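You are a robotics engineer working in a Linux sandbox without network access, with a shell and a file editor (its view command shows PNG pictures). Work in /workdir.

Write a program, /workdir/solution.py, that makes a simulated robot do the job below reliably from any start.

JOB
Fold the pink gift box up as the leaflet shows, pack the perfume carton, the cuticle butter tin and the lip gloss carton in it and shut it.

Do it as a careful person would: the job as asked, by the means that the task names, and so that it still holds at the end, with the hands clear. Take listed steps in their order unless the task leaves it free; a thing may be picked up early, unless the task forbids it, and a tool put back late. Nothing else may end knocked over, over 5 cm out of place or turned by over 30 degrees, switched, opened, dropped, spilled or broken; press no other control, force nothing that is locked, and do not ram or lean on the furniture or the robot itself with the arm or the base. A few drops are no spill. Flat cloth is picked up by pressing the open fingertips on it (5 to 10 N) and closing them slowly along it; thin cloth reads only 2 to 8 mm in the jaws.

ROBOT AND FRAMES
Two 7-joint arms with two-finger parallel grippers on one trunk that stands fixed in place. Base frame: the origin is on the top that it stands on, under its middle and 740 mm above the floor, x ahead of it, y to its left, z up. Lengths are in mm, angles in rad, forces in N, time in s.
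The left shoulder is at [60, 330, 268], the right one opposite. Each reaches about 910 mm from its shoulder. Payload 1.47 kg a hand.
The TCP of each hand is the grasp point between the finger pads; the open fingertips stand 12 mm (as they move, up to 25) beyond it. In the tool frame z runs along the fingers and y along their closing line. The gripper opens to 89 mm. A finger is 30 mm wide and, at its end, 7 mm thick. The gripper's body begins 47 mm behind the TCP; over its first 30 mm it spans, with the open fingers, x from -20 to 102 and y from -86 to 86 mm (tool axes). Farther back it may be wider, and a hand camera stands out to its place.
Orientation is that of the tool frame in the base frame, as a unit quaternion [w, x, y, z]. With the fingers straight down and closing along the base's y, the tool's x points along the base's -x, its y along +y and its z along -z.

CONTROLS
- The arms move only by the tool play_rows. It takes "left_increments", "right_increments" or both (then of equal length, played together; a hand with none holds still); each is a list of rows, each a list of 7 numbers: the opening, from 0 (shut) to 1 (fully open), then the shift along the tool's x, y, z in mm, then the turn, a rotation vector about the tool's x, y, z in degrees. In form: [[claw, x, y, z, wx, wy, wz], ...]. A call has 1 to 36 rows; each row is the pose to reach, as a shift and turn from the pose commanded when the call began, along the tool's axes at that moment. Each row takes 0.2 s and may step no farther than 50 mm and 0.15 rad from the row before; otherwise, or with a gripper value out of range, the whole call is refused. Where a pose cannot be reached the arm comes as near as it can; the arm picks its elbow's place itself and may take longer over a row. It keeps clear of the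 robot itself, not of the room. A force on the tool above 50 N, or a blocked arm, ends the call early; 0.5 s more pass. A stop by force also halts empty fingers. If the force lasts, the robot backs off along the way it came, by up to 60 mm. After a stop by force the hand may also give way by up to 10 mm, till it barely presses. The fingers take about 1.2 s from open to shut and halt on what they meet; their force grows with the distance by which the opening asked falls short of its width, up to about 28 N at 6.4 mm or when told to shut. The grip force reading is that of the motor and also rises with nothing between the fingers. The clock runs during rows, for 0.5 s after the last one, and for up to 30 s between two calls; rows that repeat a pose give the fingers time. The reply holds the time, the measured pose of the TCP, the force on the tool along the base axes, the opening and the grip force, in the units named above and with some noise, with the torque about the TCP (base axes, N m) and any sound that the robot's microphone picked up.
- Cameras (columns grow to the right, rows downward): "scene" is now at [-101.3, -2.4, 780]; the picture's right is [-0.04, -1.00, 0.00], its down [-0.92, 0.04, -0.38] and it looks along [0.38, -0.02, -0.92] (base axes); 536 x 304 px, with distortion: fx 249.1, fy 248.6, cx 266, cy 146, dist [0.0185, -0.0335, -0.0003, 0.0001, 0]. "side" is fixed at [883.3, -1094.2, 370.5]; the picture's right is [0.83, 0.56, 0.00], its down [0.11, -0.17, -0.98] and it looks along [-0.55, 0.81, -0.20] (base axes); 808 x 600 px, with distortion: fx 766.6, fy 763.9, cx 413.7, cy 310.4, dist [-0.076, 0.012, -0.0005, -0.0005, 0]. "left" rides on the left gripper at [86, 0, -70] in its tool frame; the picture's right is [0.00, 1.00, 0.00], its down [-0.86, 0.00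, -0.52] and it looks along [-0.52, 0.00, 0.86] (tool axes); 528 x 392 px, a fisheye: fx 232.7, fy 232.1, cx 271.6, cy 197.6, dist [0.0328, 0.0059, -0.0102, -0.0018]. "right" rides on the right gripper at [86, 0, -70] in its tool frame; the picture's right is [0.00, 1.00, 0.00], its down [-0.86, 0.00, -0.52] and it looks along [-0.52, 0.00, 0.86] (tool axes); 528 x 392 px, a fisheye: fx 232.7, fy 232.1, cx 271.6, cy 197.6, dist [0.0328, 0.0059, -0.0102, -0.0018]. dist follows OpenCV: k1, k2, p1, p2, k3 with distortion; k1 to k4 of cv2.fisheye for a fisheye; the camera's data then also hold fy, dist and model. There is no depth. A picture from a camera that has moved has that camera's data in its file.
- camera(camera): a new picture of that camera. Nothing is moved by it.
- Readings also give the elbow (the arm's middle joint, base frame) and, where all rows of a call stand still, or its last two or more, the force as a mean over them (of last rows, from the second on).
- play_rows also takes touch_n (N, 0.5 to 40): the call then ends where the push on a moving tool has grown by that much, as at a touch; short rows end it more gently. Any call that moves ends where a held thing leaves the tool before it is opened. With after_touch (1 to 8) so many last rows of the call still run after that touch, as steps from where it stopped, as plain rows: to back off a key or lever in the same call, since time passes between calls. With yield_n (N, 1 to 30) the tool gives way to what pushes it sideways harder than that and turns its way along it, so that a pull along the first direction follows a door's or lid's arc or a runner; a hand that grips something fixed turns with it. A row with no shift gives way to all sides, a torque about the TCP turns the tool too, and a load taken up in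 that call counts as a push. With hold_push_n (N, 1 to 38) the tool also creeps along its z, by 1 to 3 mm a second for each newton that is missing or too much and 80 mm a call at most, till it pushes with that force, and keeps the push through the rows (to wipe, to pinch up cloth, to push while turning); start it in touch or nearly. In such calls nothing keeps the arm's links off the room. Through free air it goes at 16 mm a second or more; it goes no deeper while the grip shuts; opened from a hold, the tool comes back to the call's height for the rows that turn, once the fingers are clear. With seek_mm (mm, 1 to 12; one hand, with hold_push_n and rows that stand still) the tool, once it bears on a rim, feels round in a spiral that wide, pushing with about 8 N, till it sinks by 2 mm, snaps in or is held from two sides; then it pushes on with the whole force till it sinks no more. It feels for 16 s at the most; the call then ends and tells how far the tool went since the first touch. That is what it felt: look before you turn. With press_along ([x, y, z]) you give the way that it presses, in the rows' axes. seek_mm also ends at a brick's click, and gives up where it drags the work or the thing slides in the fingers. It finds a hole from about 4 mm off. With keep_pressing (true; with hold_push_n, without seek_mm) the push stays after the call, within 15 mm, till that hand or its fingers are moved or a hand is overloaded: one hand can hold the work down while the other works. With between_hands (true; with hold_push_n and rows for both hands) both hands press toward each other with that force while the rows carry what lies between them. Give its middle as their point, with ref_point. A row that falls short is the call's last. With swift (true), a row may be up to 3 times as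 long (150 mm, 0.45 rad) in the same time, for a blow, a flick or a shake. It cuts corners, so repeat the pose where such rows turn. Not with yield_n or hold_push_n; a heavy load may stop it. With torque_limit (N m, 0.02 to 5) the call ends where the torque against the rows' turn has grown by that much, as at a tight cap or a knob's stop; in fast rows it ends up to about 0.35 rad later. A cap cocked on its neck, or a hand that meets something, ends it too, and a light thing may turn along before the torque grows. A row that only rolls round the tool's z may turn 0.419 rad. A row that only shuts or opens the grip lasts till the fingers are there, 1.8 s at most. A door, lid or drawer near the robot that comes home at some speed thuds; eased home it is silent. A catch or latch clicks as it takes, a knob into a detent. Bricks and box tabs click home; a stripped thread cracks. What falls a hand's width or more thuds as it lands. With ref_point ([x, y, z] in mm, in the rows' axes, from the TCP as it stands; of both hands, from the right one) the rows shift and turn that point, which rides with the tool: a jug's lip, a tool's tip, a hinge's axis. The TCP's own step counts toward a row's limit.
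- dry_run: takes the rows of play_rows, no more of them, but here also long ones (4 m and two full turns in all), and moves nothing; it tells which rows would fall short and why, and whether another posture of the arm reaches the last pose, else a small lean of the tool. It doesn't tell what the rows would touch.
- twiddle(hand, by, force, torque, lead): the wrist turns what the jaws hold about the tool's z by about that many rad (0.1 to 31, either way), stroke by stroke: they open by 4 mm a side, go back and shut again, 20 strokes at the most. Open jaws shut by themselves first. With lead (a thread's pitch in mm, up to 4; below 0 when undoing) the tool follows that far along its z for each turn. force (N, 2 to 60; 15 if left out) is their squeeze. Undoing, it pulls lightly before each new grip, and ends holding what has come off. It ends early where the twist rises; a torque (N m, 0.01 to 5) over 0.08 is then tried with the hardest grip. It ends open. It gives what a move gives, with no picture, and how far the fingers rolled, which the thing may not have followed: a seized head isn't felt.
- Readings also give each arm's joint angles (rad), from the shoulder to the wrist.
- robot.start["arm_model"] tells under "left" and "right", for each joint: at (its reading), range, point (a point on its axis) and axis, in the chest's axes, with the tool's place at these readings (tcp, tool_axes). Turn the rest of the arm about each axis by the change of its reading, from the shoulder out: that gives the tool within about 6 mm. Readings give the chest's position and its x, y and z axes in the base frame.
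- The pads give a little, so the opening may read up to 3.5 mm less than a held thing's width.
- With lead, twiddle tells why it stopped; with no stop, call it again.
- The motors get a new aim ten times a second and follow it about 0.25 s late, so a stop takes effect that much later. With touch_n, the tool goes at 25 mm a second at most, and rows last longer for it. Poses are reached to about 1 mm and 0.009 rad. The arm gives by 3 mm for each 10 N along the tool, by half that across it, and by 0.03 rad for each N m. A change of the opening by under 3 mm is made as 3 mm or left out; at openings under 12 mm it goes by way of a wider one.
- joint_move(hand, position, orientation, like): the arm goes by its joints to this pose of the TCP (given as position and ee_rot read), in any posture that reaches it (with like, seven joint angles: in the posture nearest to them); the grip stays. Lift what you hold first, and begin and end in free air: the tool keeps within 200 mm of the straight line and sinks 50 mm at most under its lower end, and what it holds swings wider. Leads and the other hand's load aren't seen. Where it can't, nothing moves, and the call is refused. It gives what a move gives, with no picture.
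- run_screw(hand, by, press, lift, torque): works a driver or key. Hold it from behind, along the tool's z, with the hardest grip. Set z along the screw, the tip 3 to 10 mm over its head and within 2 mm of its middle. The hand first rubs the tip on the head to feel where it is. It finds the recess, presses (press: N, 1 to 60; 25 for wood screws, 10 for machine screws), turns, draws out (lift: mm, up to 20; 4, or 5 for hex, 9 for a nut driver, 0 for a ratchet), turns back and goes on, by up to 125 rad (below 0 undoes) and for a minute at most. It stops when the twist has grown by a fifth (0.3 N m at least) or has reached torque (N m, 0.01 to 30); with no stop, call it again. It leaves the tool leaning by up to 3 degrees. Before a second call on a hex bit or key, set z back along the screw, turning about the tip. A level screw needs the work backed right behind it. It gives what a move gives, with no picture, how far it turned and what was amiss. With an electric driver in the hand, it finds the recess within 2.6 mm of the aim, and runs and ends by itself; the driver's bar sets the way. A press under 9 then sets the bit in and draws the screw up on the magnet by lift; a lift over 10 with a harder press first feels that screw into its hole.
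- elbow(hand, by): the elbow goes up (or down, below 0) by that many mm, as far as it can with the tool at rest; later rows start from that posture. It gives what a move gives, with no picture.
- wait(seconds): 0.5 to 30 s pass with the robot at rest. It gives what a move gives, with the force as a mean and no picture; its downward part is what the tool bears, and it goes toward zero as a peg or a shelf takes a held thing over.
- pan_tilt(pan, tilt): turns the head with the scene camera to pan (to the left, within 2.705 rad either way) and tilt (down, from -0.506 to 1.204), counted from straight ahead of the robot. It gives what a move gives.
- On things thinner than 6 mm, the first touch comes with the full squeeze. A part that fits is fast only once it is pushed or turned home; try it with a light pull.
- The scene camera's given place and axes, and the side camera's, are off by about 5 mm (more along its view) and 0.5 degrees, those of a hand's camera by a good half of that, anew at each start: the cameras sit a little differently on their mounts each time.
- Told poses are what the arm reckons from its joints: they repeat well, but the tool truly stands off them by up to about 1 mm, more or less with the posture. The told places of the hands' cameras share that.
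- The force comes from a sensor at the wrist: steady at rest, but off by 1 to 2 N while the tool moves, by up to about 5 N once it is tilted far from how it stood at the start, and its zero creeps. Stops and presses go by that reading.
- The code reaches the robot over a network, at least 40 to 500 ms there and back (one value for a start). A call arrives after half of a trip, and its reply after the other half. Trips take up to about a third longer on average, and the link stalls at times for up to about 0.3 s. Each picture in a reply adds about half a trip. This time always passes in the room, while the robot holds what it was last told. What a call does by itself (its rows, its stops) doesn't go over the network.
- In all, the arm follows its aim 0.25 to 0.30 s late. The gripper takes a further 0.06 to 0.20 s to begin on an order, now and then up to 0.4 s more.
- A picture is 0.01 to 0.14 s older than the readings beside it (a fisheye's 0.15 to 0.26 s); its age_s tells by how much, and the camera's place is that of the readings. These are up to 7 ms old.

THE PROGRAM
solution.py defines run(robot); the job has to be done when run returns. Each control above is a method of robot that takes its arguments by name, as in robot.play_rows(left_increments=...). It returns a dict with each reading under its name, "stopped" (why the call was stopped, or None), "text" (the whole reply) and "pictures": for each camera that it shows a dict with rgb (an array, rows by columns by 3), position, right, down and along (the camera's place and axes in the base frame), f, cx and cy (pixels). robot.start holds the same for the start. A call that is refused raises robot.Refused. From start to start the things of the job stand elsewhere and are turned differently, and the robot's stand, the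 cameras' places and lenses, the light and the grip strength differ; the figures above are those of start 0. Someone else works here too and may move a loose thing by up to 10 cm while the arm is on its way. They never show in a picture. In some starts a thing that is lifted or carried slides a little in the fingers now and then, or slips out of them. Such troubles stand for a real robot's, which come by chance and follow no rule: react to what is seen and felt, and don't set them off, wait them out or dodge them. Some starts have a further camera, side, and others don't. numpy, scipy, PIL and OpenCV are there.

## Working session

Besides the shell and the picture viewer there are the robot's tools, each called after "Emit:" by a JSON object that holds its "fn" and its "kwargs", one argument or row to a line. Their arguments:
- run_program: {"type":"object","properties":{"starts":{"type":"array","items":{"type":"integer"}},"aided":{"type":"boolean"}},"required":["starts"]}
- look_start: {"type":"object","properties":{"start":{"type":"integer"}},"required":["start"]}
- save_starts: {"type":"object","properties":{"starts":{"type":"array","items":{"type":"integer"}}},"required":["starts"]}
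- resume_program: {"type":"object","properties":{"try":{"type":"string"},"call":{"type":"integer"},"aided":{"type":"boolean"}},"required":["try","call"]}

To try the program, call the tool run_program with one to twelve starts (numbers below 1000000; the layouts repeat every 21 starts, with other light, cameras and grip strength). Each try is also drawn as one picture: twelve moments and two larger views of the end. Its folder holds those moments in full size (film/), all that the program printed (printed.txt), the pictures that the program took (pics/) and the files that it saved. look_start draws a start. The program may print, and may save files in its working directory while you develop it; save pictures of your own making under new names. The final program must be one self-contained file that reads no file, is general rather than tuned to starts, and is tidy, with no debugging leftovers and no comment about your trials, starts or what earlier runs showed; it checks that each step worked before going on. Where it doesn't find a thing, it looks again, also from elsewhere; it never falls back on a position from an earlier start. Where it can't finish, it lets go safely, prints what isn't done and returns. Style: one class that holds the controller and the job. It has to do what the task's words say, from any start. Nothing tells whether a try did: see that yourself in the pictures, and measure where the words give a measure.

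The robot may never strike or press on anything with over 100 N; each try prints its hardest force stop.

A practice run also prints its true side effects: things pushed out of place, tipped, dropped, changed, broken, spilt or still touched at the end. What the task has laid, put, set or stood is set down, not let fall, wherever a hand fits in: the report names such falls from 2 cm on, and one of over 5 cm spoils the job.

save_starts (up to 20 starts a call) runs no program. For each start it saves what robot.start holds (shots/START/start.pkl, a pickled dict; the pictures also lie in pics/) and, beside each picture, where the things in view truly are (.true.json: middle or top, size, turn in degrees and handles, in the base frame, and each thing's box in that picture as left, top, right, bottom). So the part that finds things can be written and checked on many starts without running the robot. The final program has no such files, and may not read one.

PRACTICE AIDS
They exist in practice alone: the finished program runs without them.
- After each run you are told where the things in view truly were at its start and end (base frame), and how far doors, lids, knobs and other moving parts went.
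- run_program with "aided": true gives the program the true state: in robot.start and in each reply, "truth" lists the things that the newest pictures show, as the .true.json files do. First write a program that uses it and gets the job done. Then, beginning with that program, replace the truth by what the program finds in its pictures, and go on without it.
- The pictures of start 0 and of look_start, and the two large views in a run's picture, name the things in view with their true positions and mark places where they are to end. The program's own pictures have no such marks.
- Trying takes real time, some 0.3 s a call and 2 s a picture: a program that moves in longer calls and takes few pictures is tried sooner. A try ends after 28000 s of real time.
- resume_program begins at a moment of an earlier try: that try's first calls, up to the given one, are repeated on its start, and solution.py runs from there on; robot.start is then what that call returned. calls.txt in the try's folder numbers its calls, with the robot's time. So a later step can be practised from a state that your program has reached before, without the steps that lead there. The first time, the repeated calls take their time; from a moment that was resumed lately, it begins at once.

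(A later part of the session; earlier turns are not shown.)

View /workdir/v/a.png

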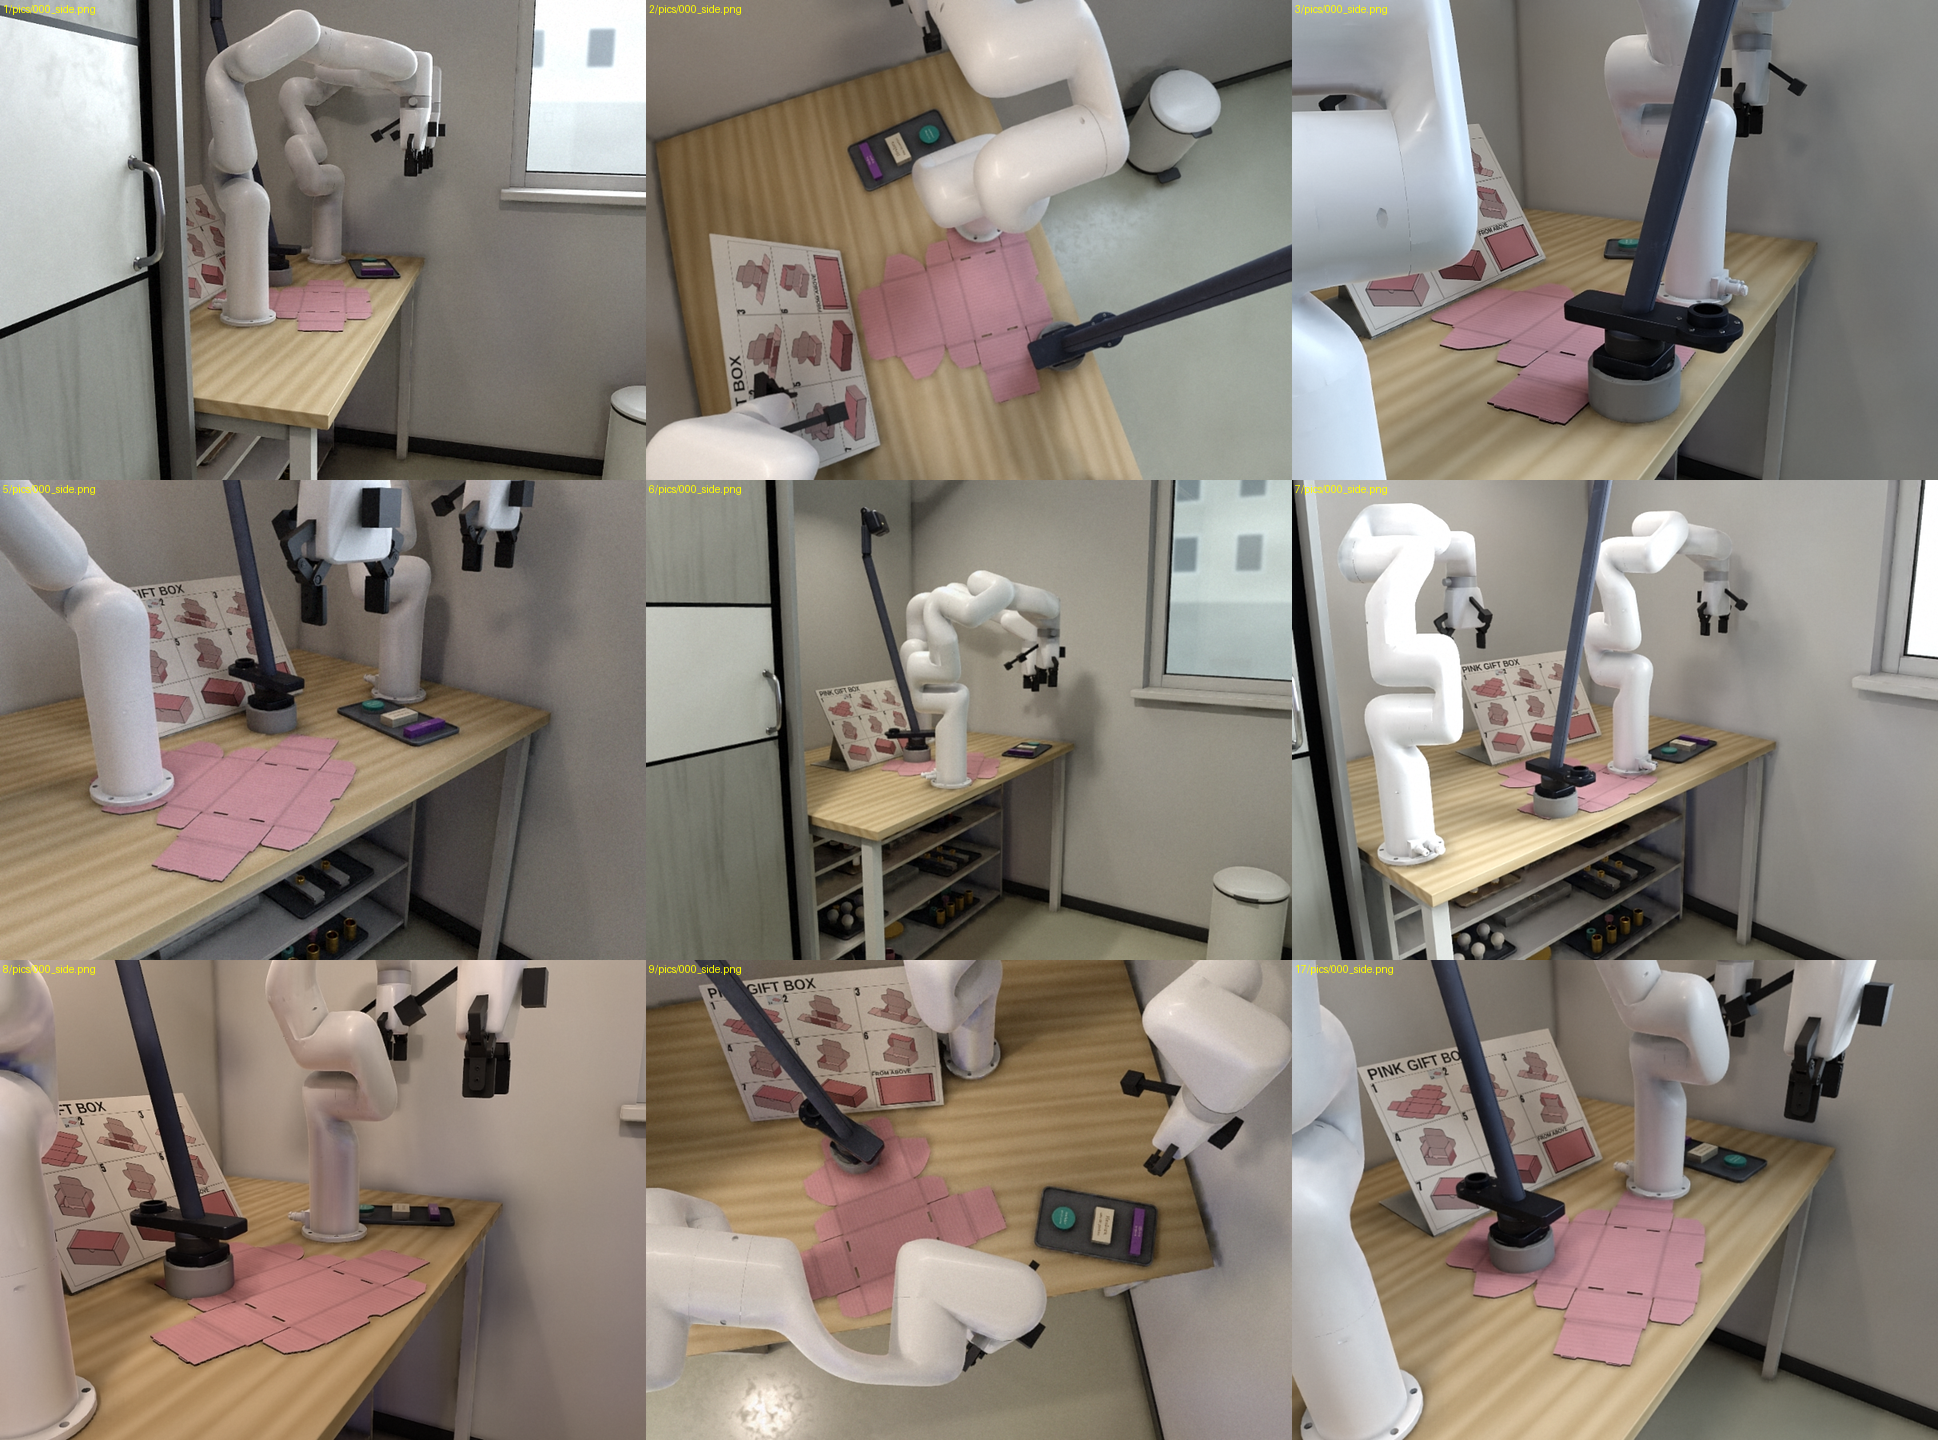

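View /workdir/v/b.png

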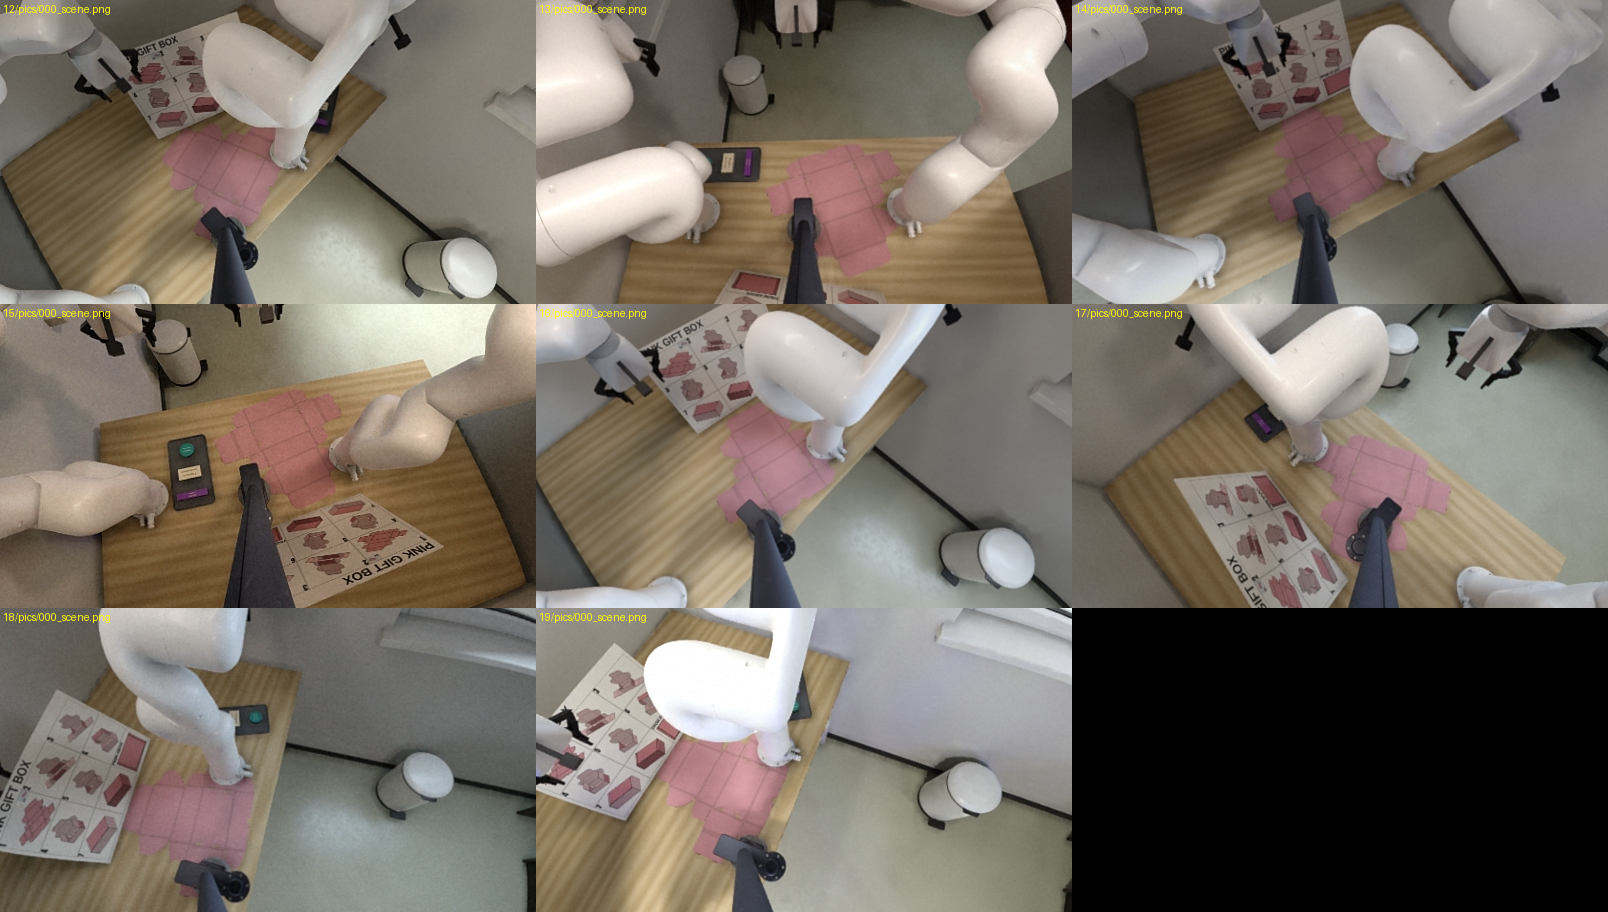

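```bash
cd /workdir; cat > solution.py <<'E'
def run(robot):
    print(robot.start.keys())
    print(robot.start.get('truth'))
    print([a for a in dir(robot)])
E
python3 - <<'E'
from PIL import Image
Image.open('shots/9/pics/000_side.png').crop((40,0,460,460)).resize((1260,1380),Image.LANCZOS).save('v/a.png')
E
```

```text
(no output)
```

View /workdir/v/a.png

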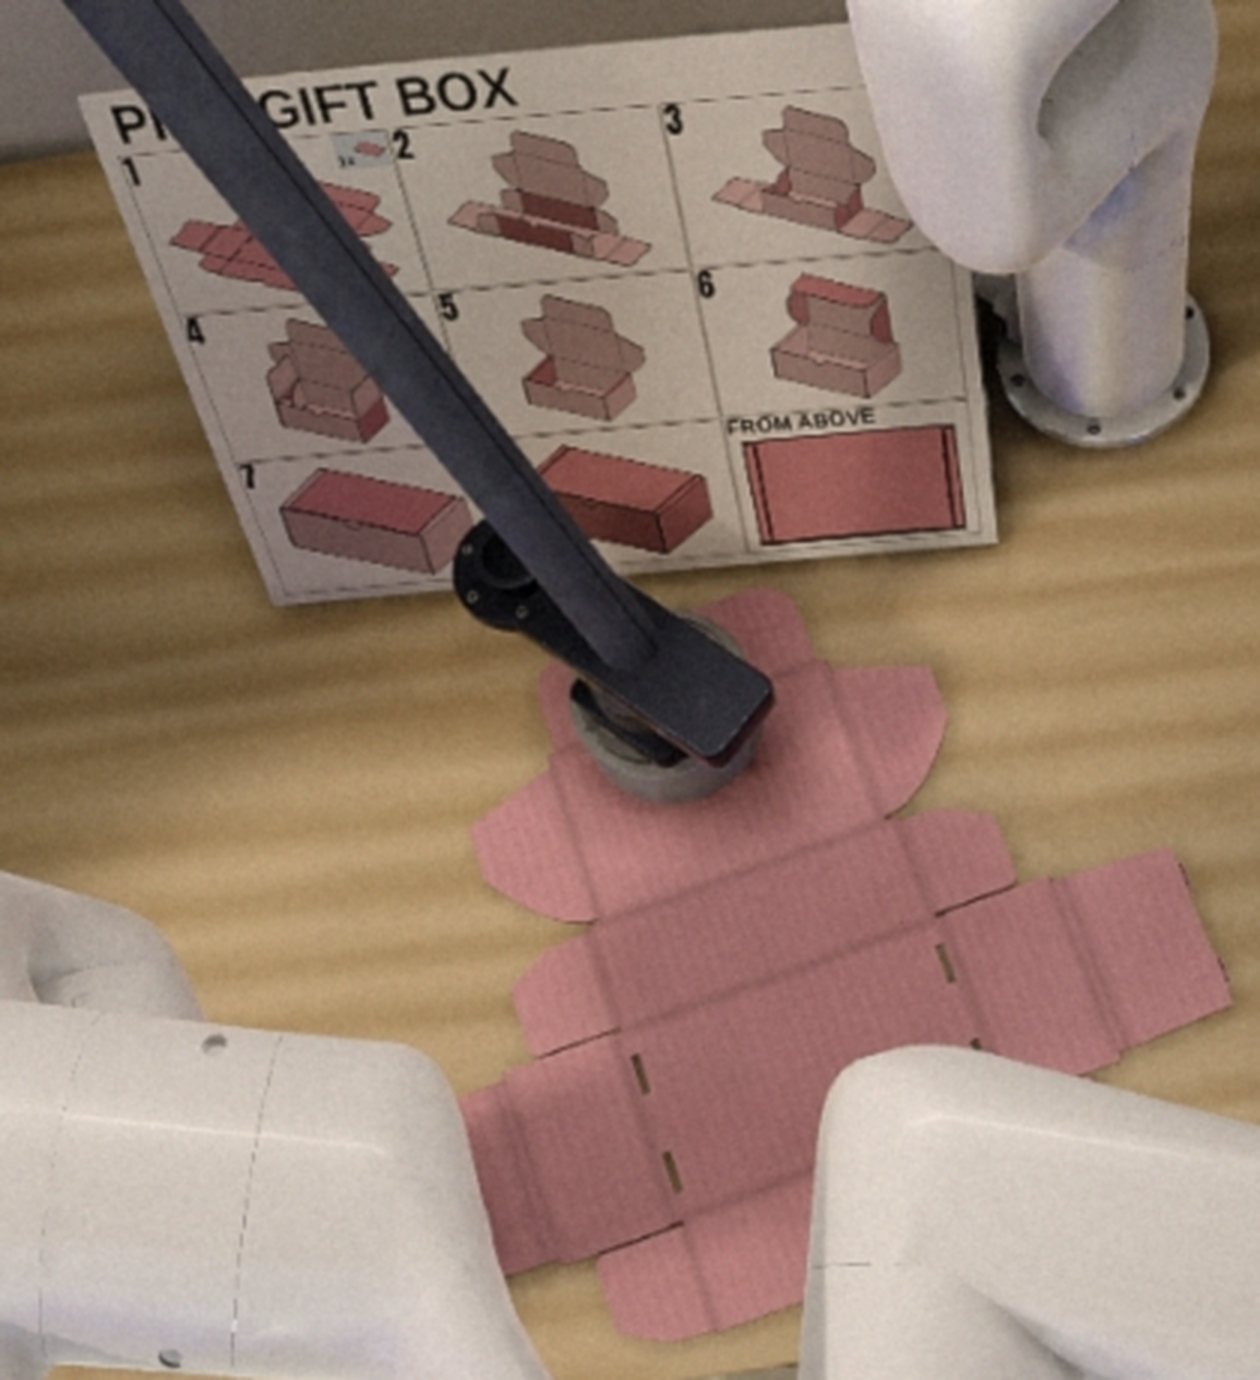

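View /workdir/v/d.png

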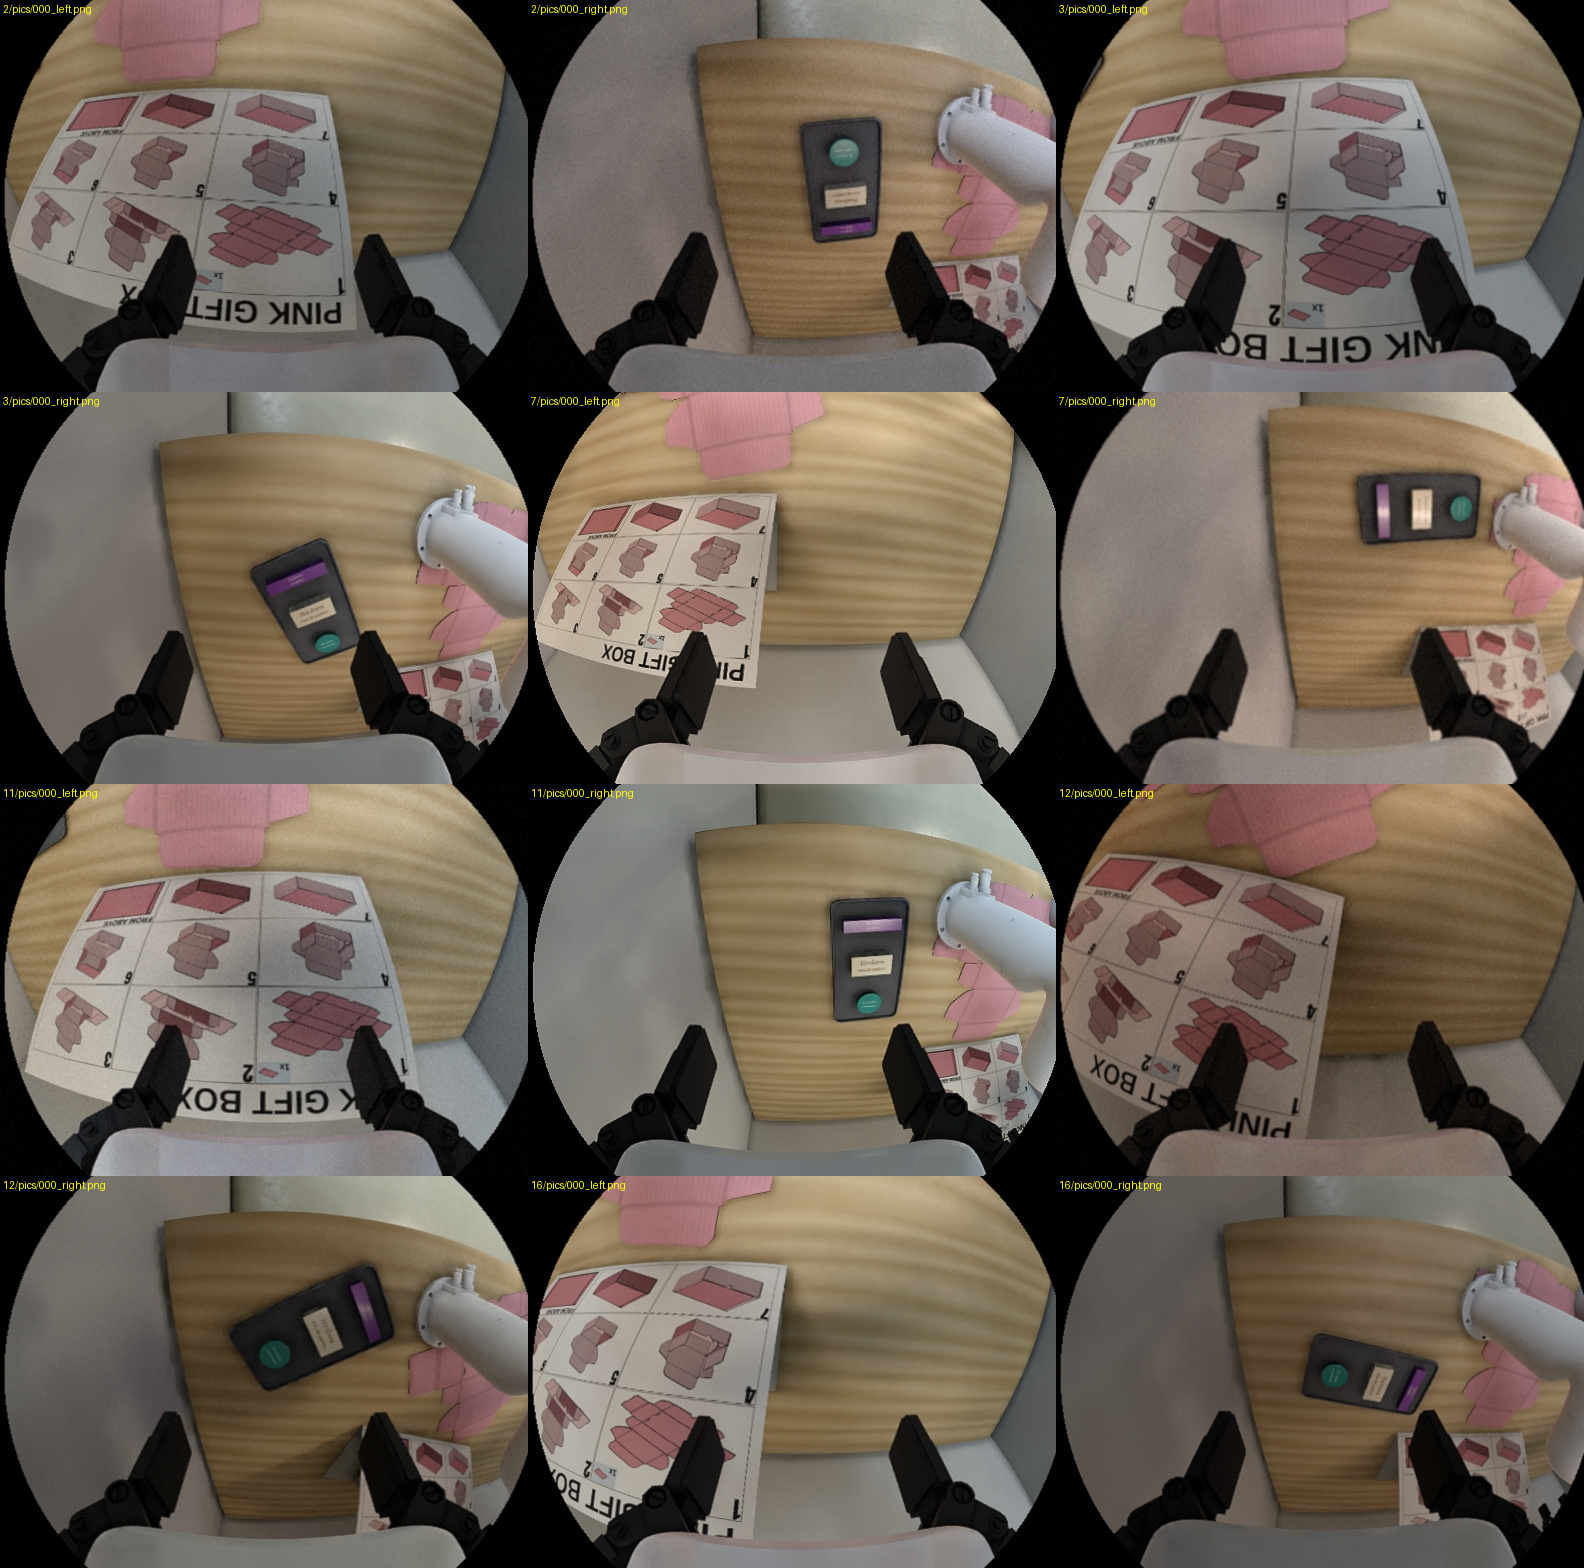

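```bash
cd /workdir; python3 - <<'E'
import json, numpy as np, collections
A=collections.defaultdict(list)
for s in range(20):
    T={}
    for c in ['scene','side','left','right']:
        for t in json.load(open(f'shots/{s}/pics/000_{c}.true.json'))['things']: T[t['name']]=t
    b=T['pink gift box']; 
    ax=None
    for n,t in T.items():
        if 'axis' in t and ('front wall' in n): ax=np.array(t['pivot'][:2])-b['centre'][:2]
    y=np.radians(b['yaw']); R=np.array([[np.cos(y),-np.sin(y)],[np.sin(y),np.cos(y)]])
    for n,t in T.items():
        if n.startswith('pink'):
            for k in ['centre','pivot','top']:
                if k in t: A[n,k].append(R.T@(np.array(t[k][:2])-b['centre'][:2]))
            if 'handles' in t: A[n,'handle'].append(R.T@(np.array(t['handles'][0][:2])-b['centre'][:2]))
            if 'axis' in t: A[n,'axis'].append(R.T@np.array(t['axis'][:2])); A[n,'so'].append(t['shut_open'])
    print(s,[n for n in T if not n.startswith('pink')], T['pink gift box inside']['size'])
for k in sorted(A): print(k,len(A[k]),np.mean(A[k],0).round(1),np.std(A[k],0).round(1))
E
```

```text
0 ['perfume carton', 'cuticle butter tin', 'lip gloss carton', 'present tray'] [142.0, 81.0]
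1 ['perfume carton', 'cuticle butter tin', 'lip gloss carton', 'present tray'] [142.0, 81.0]
2 ['perfume carton', 'cuticle butter tin', 'lip gloss carton', 'gift box leaflet', 'present tray'] [142.0, 81.0]
3 ['perfume carton', 'cuticle butter tin', 'lip gloss carton', 'gift box leaflet', 'present tray'] [142.0, 81.0]
4 ['perfume carton', 'cuticle butter tin', 'lip gloss carton', 'gift box leaflet', 'present tray'] [142.0, 81.0]
5 ['perfume carton', 'cuticle butter tin', 'lip gloss carton', 'present tray'] [142.0, 81.0]
6 ['perfume carton', 'cuticle butter tin', 'lip gloss carton', 'present tray'] [142.0, 81.0]
7 ['perfume carton', 'cuticle butter tin', 'lip gloss carton', 'gift box leaflet', 'present tray'] [142.0, 81.0]
8 ['perfume carton', 'cuticle butter tin', 'lip gloss carton', 'present tray'] [142.0, 81.0]
9 ['perfume carton', 'cuticle butter tin', 'lip gloss carton', 'present tray'] [142.0, 81.0]
10 ['perfume carton', 'cuticle butter tin', 'lip gloss carton', 'present tray'] [142.0, 81.0]
11 ['perfume carton', 'cuticle butter tin', 'lip gloss carton', 'gift box leaflet', 'present tray'] [142.0, 81.0]
12 ['perfume carton', 'cuticle butter tin', 'lip gloss carton', 'gift box leaflet', 'present tray'] [142.0, 81.0]
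13 ['perfume carton', 'cuticle butter tin', 'lip gloss carton', 'present tray'] [142.0, 81.0]
14 ['perfume carton', 'cuticle butter tin', 'lip gloss carton', 'gift box leaflet', 'present tray'] [142.0, 81.0]
15 ['perfume carton', 'cuticle butter tin', 'lip gloss carton', 'present tray'] [142.0, 81.0]
16 ['perfume carton', 'cuticle butter tin', 'lip gloss carton', 'gift box leaflet', 'present tray'] [142.0, 81.0]
17 ['perfume carton', 'cuticle butter tin', 'lip gloss carton', 'present tray'] [142.0, 81.0]
18 ['perfume carton', 'cuticle butter tin', 'lip gloss carton', 'gift box leaflet', 'present tray'] [142.0, 81.0]
19 ['perfume carton', 'cuticle butter tin', 'lip gloss carton', 'gift box leaflet', 'present tray'] [142.0, 81.0]
('pink gift box', 'centre') 20 [0. 0.] [0. 0.]
('pink gift box back wall', 'axis') 16 [1. 0.] [0. 0.]
('pink gift box back wall', 'centre') 16 [-0.  85.5] [0.5 0.4]
('pink gift box back wall', 'pivot') 16 [-0.1 54. ] [0.5 0.4]
('pink gift box back wall', 'so') 16 [90.  0.] [0. 0.]
('pink gift box front wall', 'axis') 10 [-1. -0.] [0. 0.]
('pink gift box front wall', 'centre') 10 [  0.1 -85.4] [0.7 0.5]
('pink gift box front wall', 'pivot') 10 [  0.2 -54.1] [0.6 0.3]
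('pink gift box front wall', 'so') 10 [90.  0.] [0. 0.]
('pink gift box inside', 'top') 20 [-0.  4.] [0.4 0.3]
('pink gift box left back ear', 'axis') 11 [-0.  1.] [0. 0.]
('pink gift box left back ear', 'centre') 11 [-113.6   84.2] [0.4 0.5]
('pink gift box left back ear', 'handle') 11 [-131.9   80.3] [0.5 0.6]
('pink gift box left back ear', 'pivot') 11 [-89.8  86.1] [0.6 0.4]
('pink gift box left back ear', 'so') 11 [90.  0.] [0. 0.]
('pink gift box left front ear', 'axis') 10 [-0.  1.] [0. 0.]
('pink gift box left front ear', 'centre') 10 [-113.7  -84.2] [0.7 0.7]
('pink gift box left front ear', 'handle') 10 [-131.7  -80.6] [0.7 1. ]
('pink gift box left front ear', 'pivot') 10 [-89.8 -86.4] [0.8 0.7]
('pink gift box left front ear', 'so') 10 [90.  0.] [0. 0.]
('pink gift box left inner wall', 'axis') 5 [0. 1.] [0. 0.]
('pink gift box left inner wall', 'centre') 5 [-1.94e+02  1.00e-01] [0.3 1. ]
('pink gift box left inner wall', 'handle') 5 [-2.173e+02 -1.000e-01] [0.3 1.4]
('pink gift box left inner wall', 'pivot') 5 [-163.    -0.2] [0.2 1. ]
('pink gift box left inner wall', 'so') 5 [90.  0.] [0. 0.]
('pink gift box left lid wing', 'axis') 10 [-0.  1.] [0. 0.]
('pink gift box left lid wing', 'centre') 10 [-105.3  169.4] [0.8 0.6]
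('pink gift box left lid wing', 'handle') 10 [-127.8  180. ] [0.7 0.7]
('pink gift box left lid wing', 'pivot') 10 [-82.  167.7] [0.6 0.5]
('pink gift box left lid wing', 'so') 10 [90.  0.] [0. 0.]
('pink gift box left outer wall', 'axis') 11 [-0.  1.] [0. 0.]
('pink gift box left outer wall', 'centre') 11 [-124.9   -0.3] [0.3 1. ]
('pink gift box left outer wall', 'pivot') 11 [-93.3  -0.2] [0.5 0.6]
('pink gift box left outer wall', 'so') 11 [90.  0.] [0. 0.]
('pink gift box left wall top', 'axis') 9 [-0.  1.] [0. 0.]
('pink gift box left wall top', 'centre') 9 [-1.598e+02 -1.000e-01] [0.3 1.2]
('pink gift box left wall top', 'pivot') 9 [-156.4   -0.3] [0.4 1.2]
('pink gift box left wall top', 'so') 9 [90.  0.] [0. 0.]
('pink gift box lid', 'axis') 10 [1. 0.] [0. 0.]
('pink gift box lid', 'centre') 10 [  0.  169.3] [0.8 0.3]
('pink gift box lid', 'pivot') 10 [ -0.  116.9] [0.4 0.4]
('pink gift box lid', 'so') 10 [90.  0.] [0. 0.]
('pink gift box right back ear', 'axis') 9 [ 0. -1.] [0. 0.]
('pink gift box right back ear', 'centre') 9 [113.7  84.1] [0.4 0.3]
('pink gift box right back ear', 'handle') 9 [131.8  80.2] [0.5 0.6]
('pink gift box right back ear', 'pivot') 9 [89.8 86.2] [0.4 0.4]
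('pink gift box right back ear', 'so') 9 [90.  0.] [0. 0.]
('pink gift box right front ear', 'axis') 11 [ 0. -1.] [0. 0.]
('pink gift box right front ear', 'centre') 11 [114. -84.] [0.5 0.6]
('pink gift box right front ear', 'handle') 11 [132.  -79.9] [0.8 0.7]
('pink gift box right front ear', 'pivot') 11 [ 90.2 -86.1] [0.6 0.4]
('pink gift box right front ear', 'so') 11 [90.  0.] [0. 0.]
('pink gift box right inner wall', 'axis') 16 [ 0. -1.] [0. 0.]
('pink gift box right inner wall', 'centre') 16 [194.3   0.2] [0.4 1. ]
('pink gift box right inner wall', 'handle') 16 [2.173e+02 2.000e-01] [0.4 0.9]
('pink gift box right inner wall', 'pivot') 16 [1.633e+02 1.000e-01] [0.4 0.7]
('pink gift box right inner wall', 'so') 16 [90.  0.] [0. 0.]
('pink gift box right lid wing', 'axis') 9 [ 0. -1.] [0. 0.]
('pink gift box right lid wing', 'centre') 9 [104.9 169.6] [0.7 0.5]
('pink gift box right lid wing', 'handle') 9 [127.7 180.1] [0.6 0.5]
('pink gift box right lid wing', 'pivot') 9 [ 81.8 167.9] [0.4 0.5]
('pink gift box right lid wing', 'so') 9 [90.  0.] [0. 0.]
('pink gift box right outer wall', 'axis') 10 [ 0. -1.] [0. 0.]
('pink gift box right outer wall', 'centre') 10 [125.1   0.3] [0.4 0.5]
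('pink gift box right outer wall', 'pivot') 10 [93.4  0.3] [0.4 0.5]
('pink gift box right outer wall', 'so') 10 [90.  0.] [0. 0.]
('pink gift box right wall top', 'axis') 11 [ 0. -1.] [0. 0.]
('pink gift box right wall top', 'centre') 11 [159.9   0.3] [0.6 0.8]
('pink gift box right wall top', 'pivot') 11 [156.3   0.4] [0.3 0.8]
('pink gift box right wall top', 'so') 11 [90.  0.] [0. 0.]
('pink gift box tuck flap', 'axis') 10 [1. 0.] [0. 0.]
('pink gift box tuck flap', 'centre') 10 [-1.000e-01  2.495e+02] [1.1 0.3]
('pink gift box tuck flap', 'handle') 10 [-1.000e-01  2.696e+02] [1.1 0.3]
('pink gift box tuck flap', 'pivot') 10 [-1.000e-01  2.214e+02] [1.  0.3]
('pink gift box tuck flap', 'so') 10 [90.  0.] [0. 0.]
```

Emit:
{"fn": "run_program", "kwargs": {
  "starts": [2],
  "aided": true
}}

```text
start 2: the program ran to its end; ended at 0 s after 0 calls; force stops 0; side effects: none; picture: runs/002_start2/film.png
truly, at the start (base frame, mm): pink gift box middle [100.0, -158.0, 2.0], turned -94.0 degrees; perfume carton middle [186.0, -546.0, 13.0], turned -83.0 degrees; pink gift box inside top [104.0, -158.0, 3.0], turned -94.0 degrees; cuticle butter tin middle [107.0, -556.0, 13.0], turned -83.0 degrees; lip gloss carton middle [256.0, -538.0, 13.0], turned -83.0 degrees; gift box leaflet middle [492.0, -152.0, 133.0], turned -94.0 degrees; present tray middle [177.0, -548.0, 5.0], turned -83.0 degrees; pink gift box left lid wing middle [277.0, -65.0, 2.0], turned to 0.0 degrees (shut 90.0, open 0.0); pink gift box tuck flap middle [349.0, -175.0, 2.0], turned to -0.0 degrees (shut 90.0, open 0.0); pink gift box lid middle [269.0, -170.0, 2.0], turned to -0.0 degrees (shut 90.0, open 0.0); pink gift box left back ear middle [192.0, -50.0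, 2.0], turned to 0.0 degrees (shut 90.0, open 0.0); pink gift box right inner wall middle [87.0, -352.0, 2.0], turned to 0.0 degrees (shut 90.0, open 0.0); pink gift box back wall middle [186.0, -164.0, 2.0], turned to -0.0 degrees (shut 90.0, open 0.0); pink gift box right wall top middle [89.0, -318.0, 2.0], turned to 0.0 degrees (shut 90.0, open 0.0); pink gift box right lid wing middle [262.0, -275.0, 2.0], turned to 0.0 degrees (shut 90.0, open 0.0); pink gift box right outer wall middle [92.0, -283.0, 2.0], turned to -0.0 degrees (shut 90.0, open 0.0)
truly, at the end (base frame, mm): pink gift box middle [100.0, -158.0, 2.0], turned -94.0 degrees; perfume carton middle [186.0, -546.0, 13.0], turned -83.0 degrees; pink gift box inside top [104.0, -158.0, 3.0], turned -94.0 degrees; cuticle butter tin middle [107.0, -556.0, 13.0], turned -83.0 degrees; lip gloss carton middle [256.0, -538.0, 13.0], turned -83.0 degrees; gift box leaflet middle [492.0, -152.0, 133.0], turned -94.0 degrees; present tray middle [177.0, -548.0, 5.0], turned -83.0 degrees; pink gift box left lid wing middle [277.0, -65.0, 2.0], turned to 0.0 degrees (shut 90.0, open 0.0); pink gift box tuck flap middle [349.0, -175.0, 2.0], turned to -0.0 degrees (shut 90.0, open 0.0); pink gift box lid middle [269.0, -170.0, 2.0], turned to -0.0 degrees (shut 90.0, open 0.0); pink gift box left back ear middle [192.0, -50.0, 2.0], turned to 0.0 degrees (shut 90.0, open 0.0); pink gift box right inner wall middle [87.0, -352.0, 2.0], turned to 0.0 degrees (shut 90.0, open 0.0); pink gift box back wall middle [186.0, -164.0, 2.0], turned to -0.0 degrees (shut 90.0, open 0.0); pink gift box right wall top middle [89.0, -318.0, 2.0], turned to 0.0 degrees (shut 90.0, open 0.0); pink gift box right lid wing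 middle [262.0, -275.0, 2.0], turned to 0.0 degrees (shut 90.0, open 0.0); pink gift box right outer wall middle [92.0, -283.0, 2.0], turned to -0.0 degrees (shut 90.0, open 0.0)
truly, parts that move: pink gift box left lid wing turns from 90 (shut) to 0 (open) degrees: 0 at the start, 0 to 0 on the way, 0 at the end; pink gift box tuck flap turns from 90 (shut) to 0 (open) degrees: -0 at the start, -0 to -0 on the way, -0 at the end; pink gift box lid turns from 90 (shut) to 0 (open) degrees: -0 at the start, -0 to -0 on the way, -0 at the end; pink gift box left back ear turns from 90 (shut) to 0 (open) degrees: 0 at the start, 0 to 0 on the way, 0 at the end; pink gift box right inner wall turns from 90 (shut) to 0 (open) degrees: 0 at the start, 0 to 0 on the way, 0 at the end; pink gift box back wall turns from 90 (shut) to 0 (open) degrees: -0 at the start, -0 to -0 on the way, -0 at the end; pink gift box right wall top turns from 90 (shut) to 0 (open) degrees: 0 at the start, 0 to 0 on the way, 0 at the end; pink gift box right lid wing turns from 90 (shut) to 0 (open) degrees: 0 at the start, 0 to 0 on the way, 0 at the end
65.0], 'yaw': -94.0, 'tilt': 0, 'foot_top_z': [0.0, 265.0]}, {'name': 'present tray', 'centre': [177.0, -548.0, 5.0], 'size': [130.0, 240.0, 10.0], 'yaw': -83.0, 'tilt': 0, 'foot_top_z': [0.0, 10.0]}, {'name': 'pink gift box left lid wing', 'centre': [277.0, -65.0, 2.0], 'handles': [[289.0, -43.0, 2.0]], 'moves': 'turns', 'axis': [1.0, -0.07, 0.0], 'pivot': [273.0, -88.0, 2.0], 'now': 0.0, 'shut_open': [90.0, 0.0]}, {'name': 'pink gift box tuck flap', 'centre': [349.0, -175.0, 2.0], 'handles': [[369.0, -177.0, 2.0]], 'moves': 'turns', 'axis': [-0.07, -1.0, 0.0], 'pivot': [321.0, -173.0, 2.0], 'now': -0.0, 'shut_open': [90.0, 0.0]}, {'name':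 'pink gift box lid', 'centre': [269.0, -170.0, 2.0], 'moves': 'turns', 'axis': [-0.07, -1.0, 0.0], 'pivot': [217.0, -166.0, 2.0], 'now': -0.0, 'shut_open': [90.0, 0.0]}, {'name': 'pink gift box left back ear', 'centre': [192.0, -50.0, 2.0], 'handles': [[189.0, -32.0, 2.0]], 'moves': 'turns', 'axis': [1.0, -0.07, 0.0], 'pivot': [192.0, -74.0, 2.0], 'now': 0.0, 'shut_open': [90.0, 0.0]}, {'name': 'pink gift box right inner wall', 'centre': [87.0, -352.0, 2.0], 'handles': [[85.0, -375.0, 2.0]], 'moves': 'turns', 'axis': [-1.0, 0.07, 0.0], 'pivot': [89.0, -321.0, 2.0], 'now': 0.0, 'shut_open': [90.0, 0.0]}, {'name': 'pink gift box back wall', 'centre': [186.0, -164.0, 2.0], 'moves': 'turns', 'axis': [-0.07, -1.0, 0.0], 'pivot': [154.0, -162.0, 2.0], 'now': -0.0, 'shut_open': [90.0, 0.0]}, {'name': 'pink gift box right wall top', 'centre': [89.0, -318.0, 2.0], 'moves': 'turns', 'axis': [-1.0, 0.07, 0.0], 'pivot': [90.0, -314.0, 2.0], 'now': 0.0, 'shut_open': [90.0, 0.0]}, {'name': 'pink gift box right lid wing', 'centre': [262.0, -275.0, 2.0], 'handles': [[271.0, -298.0, 2.0]], 'moves': 'turns', 'axis': [-1.0, 0.07, 0.0], 'pivot': [262.0, -251.0, 2.0], 'now': 0.0, 'shut_open': [90.0, 0.0]}, {'name': 'pink gift box right outer wall', 'centre': [92.0, -283.0, 2.0], 'moves': 'turns', 'axis': [-1.0, 0.07, 0.0], 'pivot': [94.0, -251.0, 2.0], 'now': -0.0, 'shut_open': [90.0, 0.0]}]
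['Refused', '__class__', '__delattr__', '__dict__', '__dir__', '__doc__', '__eq__', '__firstlineno__', '__format__', '__ge__', '__getattr__', '__getattribute__', '__getstate__', '__gt__', '__hash__', '__init__', '__init_subclass__', '__le__', '__lt__', '__module__', '__ne__', '__new__', '__reduce__', '__reduce_ex__', '__repr__', '__setattr__', '__sizeof__', '__static_attributes__', '__str__', '__subclasshook__', '__weakref__', '_answer', '_n', 'start']
```

```bash
cd /workdir; ls -R runs | head -30
cat > dev.py <<'E'
import numpy as np, time
from scipy.spatial.transform import Rotation as Rot, Slerp
np.set_printoptions(precision=1, suppress=True, linewidth=200)
def q2R(q): return Rot.from_quat([q[1],q[2],q[3],q[0]]).as_matrix()
def R2q(R):
    q=Rot.from_matrix(R).as_quat(); return [float(q[3]),float(q[0]),float(q[1]),float(q[2])]
def unit(v): v=np.array(v,float); return v/np.linalg.norm(v)
def frame(z,x):
    z=unit(z); x=np.array(x,float); x=unit(x-z*(x@z)); return np.column_stack([x,np.cross(z,x),z])
def down(deg):  # tool x (camera side) points along heading deg
    a=np.radians(deg); return frame([0,0,-1],[np.cos(a),np.sin(a),0])
def rot(axis,deg): return Rot.from_rotvec(unit(axis)*np.radians(deg)).as_matrix()
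H=('left','right')
class Dev:
    def __init__(s,robot):
        s.r=robot; s.last=robot.start; s.truth={}; s.take(robot.start); s.cmd={}; s.op={}
        for h in H: s.sync(h); s.op[h]=min(1,s.last[h+'_opening']/88.7)
    def take(s,rep):
        if 'left_position' in rep: s.last=rep
        tr=rep.get('truth')
        if tr:
            if isinstance(tr,dict): tr=tr.get('things',[])
            s.seen={t['name'].replace('pink gift box ',''):t for t in tr}; s.truth.update(s.seen)
        return rep
    def pos(s,h): return np.array(s.last[h+'_position'])
    def R(s,h): return q2R(s.last[h+'_ee_rot'])
    def F(s,h): return np.array(s.last[h+'_wrist_force'])
    def sync(s,h): s.cmd[h]=(s.pos(h),s.R(h))
    def box(s):
        b=s.truth['pink gift box']; return np.array([*b['centre'][:2],0.]),rot([0,0,1],b['yaw'])
    def angles(s,cams=('scene',)):
        out={}
        for c in cams:
            s.take(s.r.camera(camera=c)); out.update({k:v['now'] for k,v in s.seen.items() if 'now' in v})
        b=s.truth['pink gift box']
        print('  box',b['centre'],b['yaw'],b['tilt'],{k:v for k,v in out.items() if abs(v)>0.5}); return out
    def go(s,left=None,right=None,step=30,astep=0.12,hold=0,tag='',**kw):
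        """each: list of (p,R,open) waypoints (None = keep); same count for both hands"""
        W={h:w for h,w in zip(H,(left,right)) if w is not None}
        W={h:(w if isinstance(w,list) else [w]) for h,w in W.items()}
        cur={h:(*s.cmd[h],s.op[h]) for h in W}; path={h:[] for h in W}
        for i in range(max(len(w) for w in W.values())):
            nx={};n=1
            for h,w in W.items():
                t=w[min(i,len(w)-1)]; t=tuple(t)+(None,)*(3-len(t))
                nx[h]=tuple(c if v is None else (np.array(v,float) if k<2 else v) for k,(c,v) in enumerate(zip(cur[h],t)))
                n=max(n,int(np.ceil(np.linalg.norm(nx[h][0]-cur[h][0])/step-1e-6)),int(np.ceil(Rot.from_matrix(cur[h][1].T@nx[h][1]).magnitude()/astep-1e-6)))
            for h in W:
                rv=Rot.from_matrix(cur[h][1].T@nx[h][1]).as_rotvec()
                for k in range(1,n+1):
                    path[h].append((cur[h][0]+(nx[h][0]-cur[h][0])*k/n,cur[h][1]@Rot.from_rotvec(rv*k/n).as_matrix(),nx[h][2]))
            cur=nx
        for h in W: path[h]+=[path[h][-1]]*hold
        N=len(next(iter(path.values())))
        for a in range(0,N,36):
            args={}
            for h in W:
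                p0,R0=s.cmd[h]
                args[h+'_increments']=[[float(o),*map(float,R0.T@(p-p0)),*map(float,np.degrees(Rot.from_matrix(R0.T@R).as_rotvec()))] for p,R,o in path[h][a:a+36]]
            rep=s.take(s.r.play_rows(**args,**kw))
            for h in W:
                p,R,o=path[h][a:a+36][-1]; s.cmd[h]=(p,R); s.op[h]=o
            if rep['stopped'] or 'hold_push_n' in kw:
                for h in W: s.sync(h)
                if rep['stopped']: break
        extra=[l for l in rep['text'].split('\n') if not l.startswith(('t:','left_','right_','chest','head'))]
        print(f"[{s.r._n if 0 else ''}{tag}] t={rep['t']}",*[f"{h[0]} {s.pos(h)} e{s.pos(h)-s.cmd[h][0]} F{s.F(h)} o{rep[h+'_opening']}" for h in W],rep['stopped'] or '',extra or '')
        return rep
    def jm(s,h,p,R,like=None):
        kw={} if like is None else {'like':[float(x) for x in like]}
        rep=s.take(s.r.joint_move(hand=h,position=[float(x) for x in p],orientation=R2q(R),**kw)); s.sync(h)
        print('[jm]',h,s.pos(h),np.round(rep[h+'_joint angles'],2).tolist(),rep['stopped']); return rep
E
cat > solution.py <<'E'
import sys,os; sys.path.insert(0,'/workdir')
from dev import *
def run(robot):
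    print(os.getcwd())
    d=Dev(robot); c,B=d.box()
    d.go(right=([400,-400,300],down(180),0))
    rep=d.go(left=(c+[20,50,100],down(120),0)); print(rep['text'], rep.keys(), rep.get('pictures',{}).keys())
    d.go(left=(c+[20,50,45],))
    rep=d.go(left=(c+[20,50,5],),touch_n=4,step=3); print(rep['text'])
    p=d.pos('left')
    d.go(left=(p+[0,0,-2],),hold=3)
    d.angles(['scene','side','left'])
    p=d.cmd['left'][0]
    for k in range(1,5):
        d.go(left=(p+[10*k,50*k,0],),step=10)
        d.angles(['side'])
    d.go(left=(p+[40,200,100],))
    d.angles(['scene','side','left'])
E
```

```text
runs:
002_start2

runs/002_start2:
film
film.png
pics
printed.txt
solution.py

runs/002_start2/film:
00_0s.png
01_0s.png
02_0s.png
03_0s.png
04_0s.png
05_0s.png
06_0s.png
07_0s.png
08_0s.png
09_0s.png
10_0s.png
11_0s.png

runs/002_start2/pics:
000_left.json
000_left.png
000_right.json
000_right.png
000_scene.json
```

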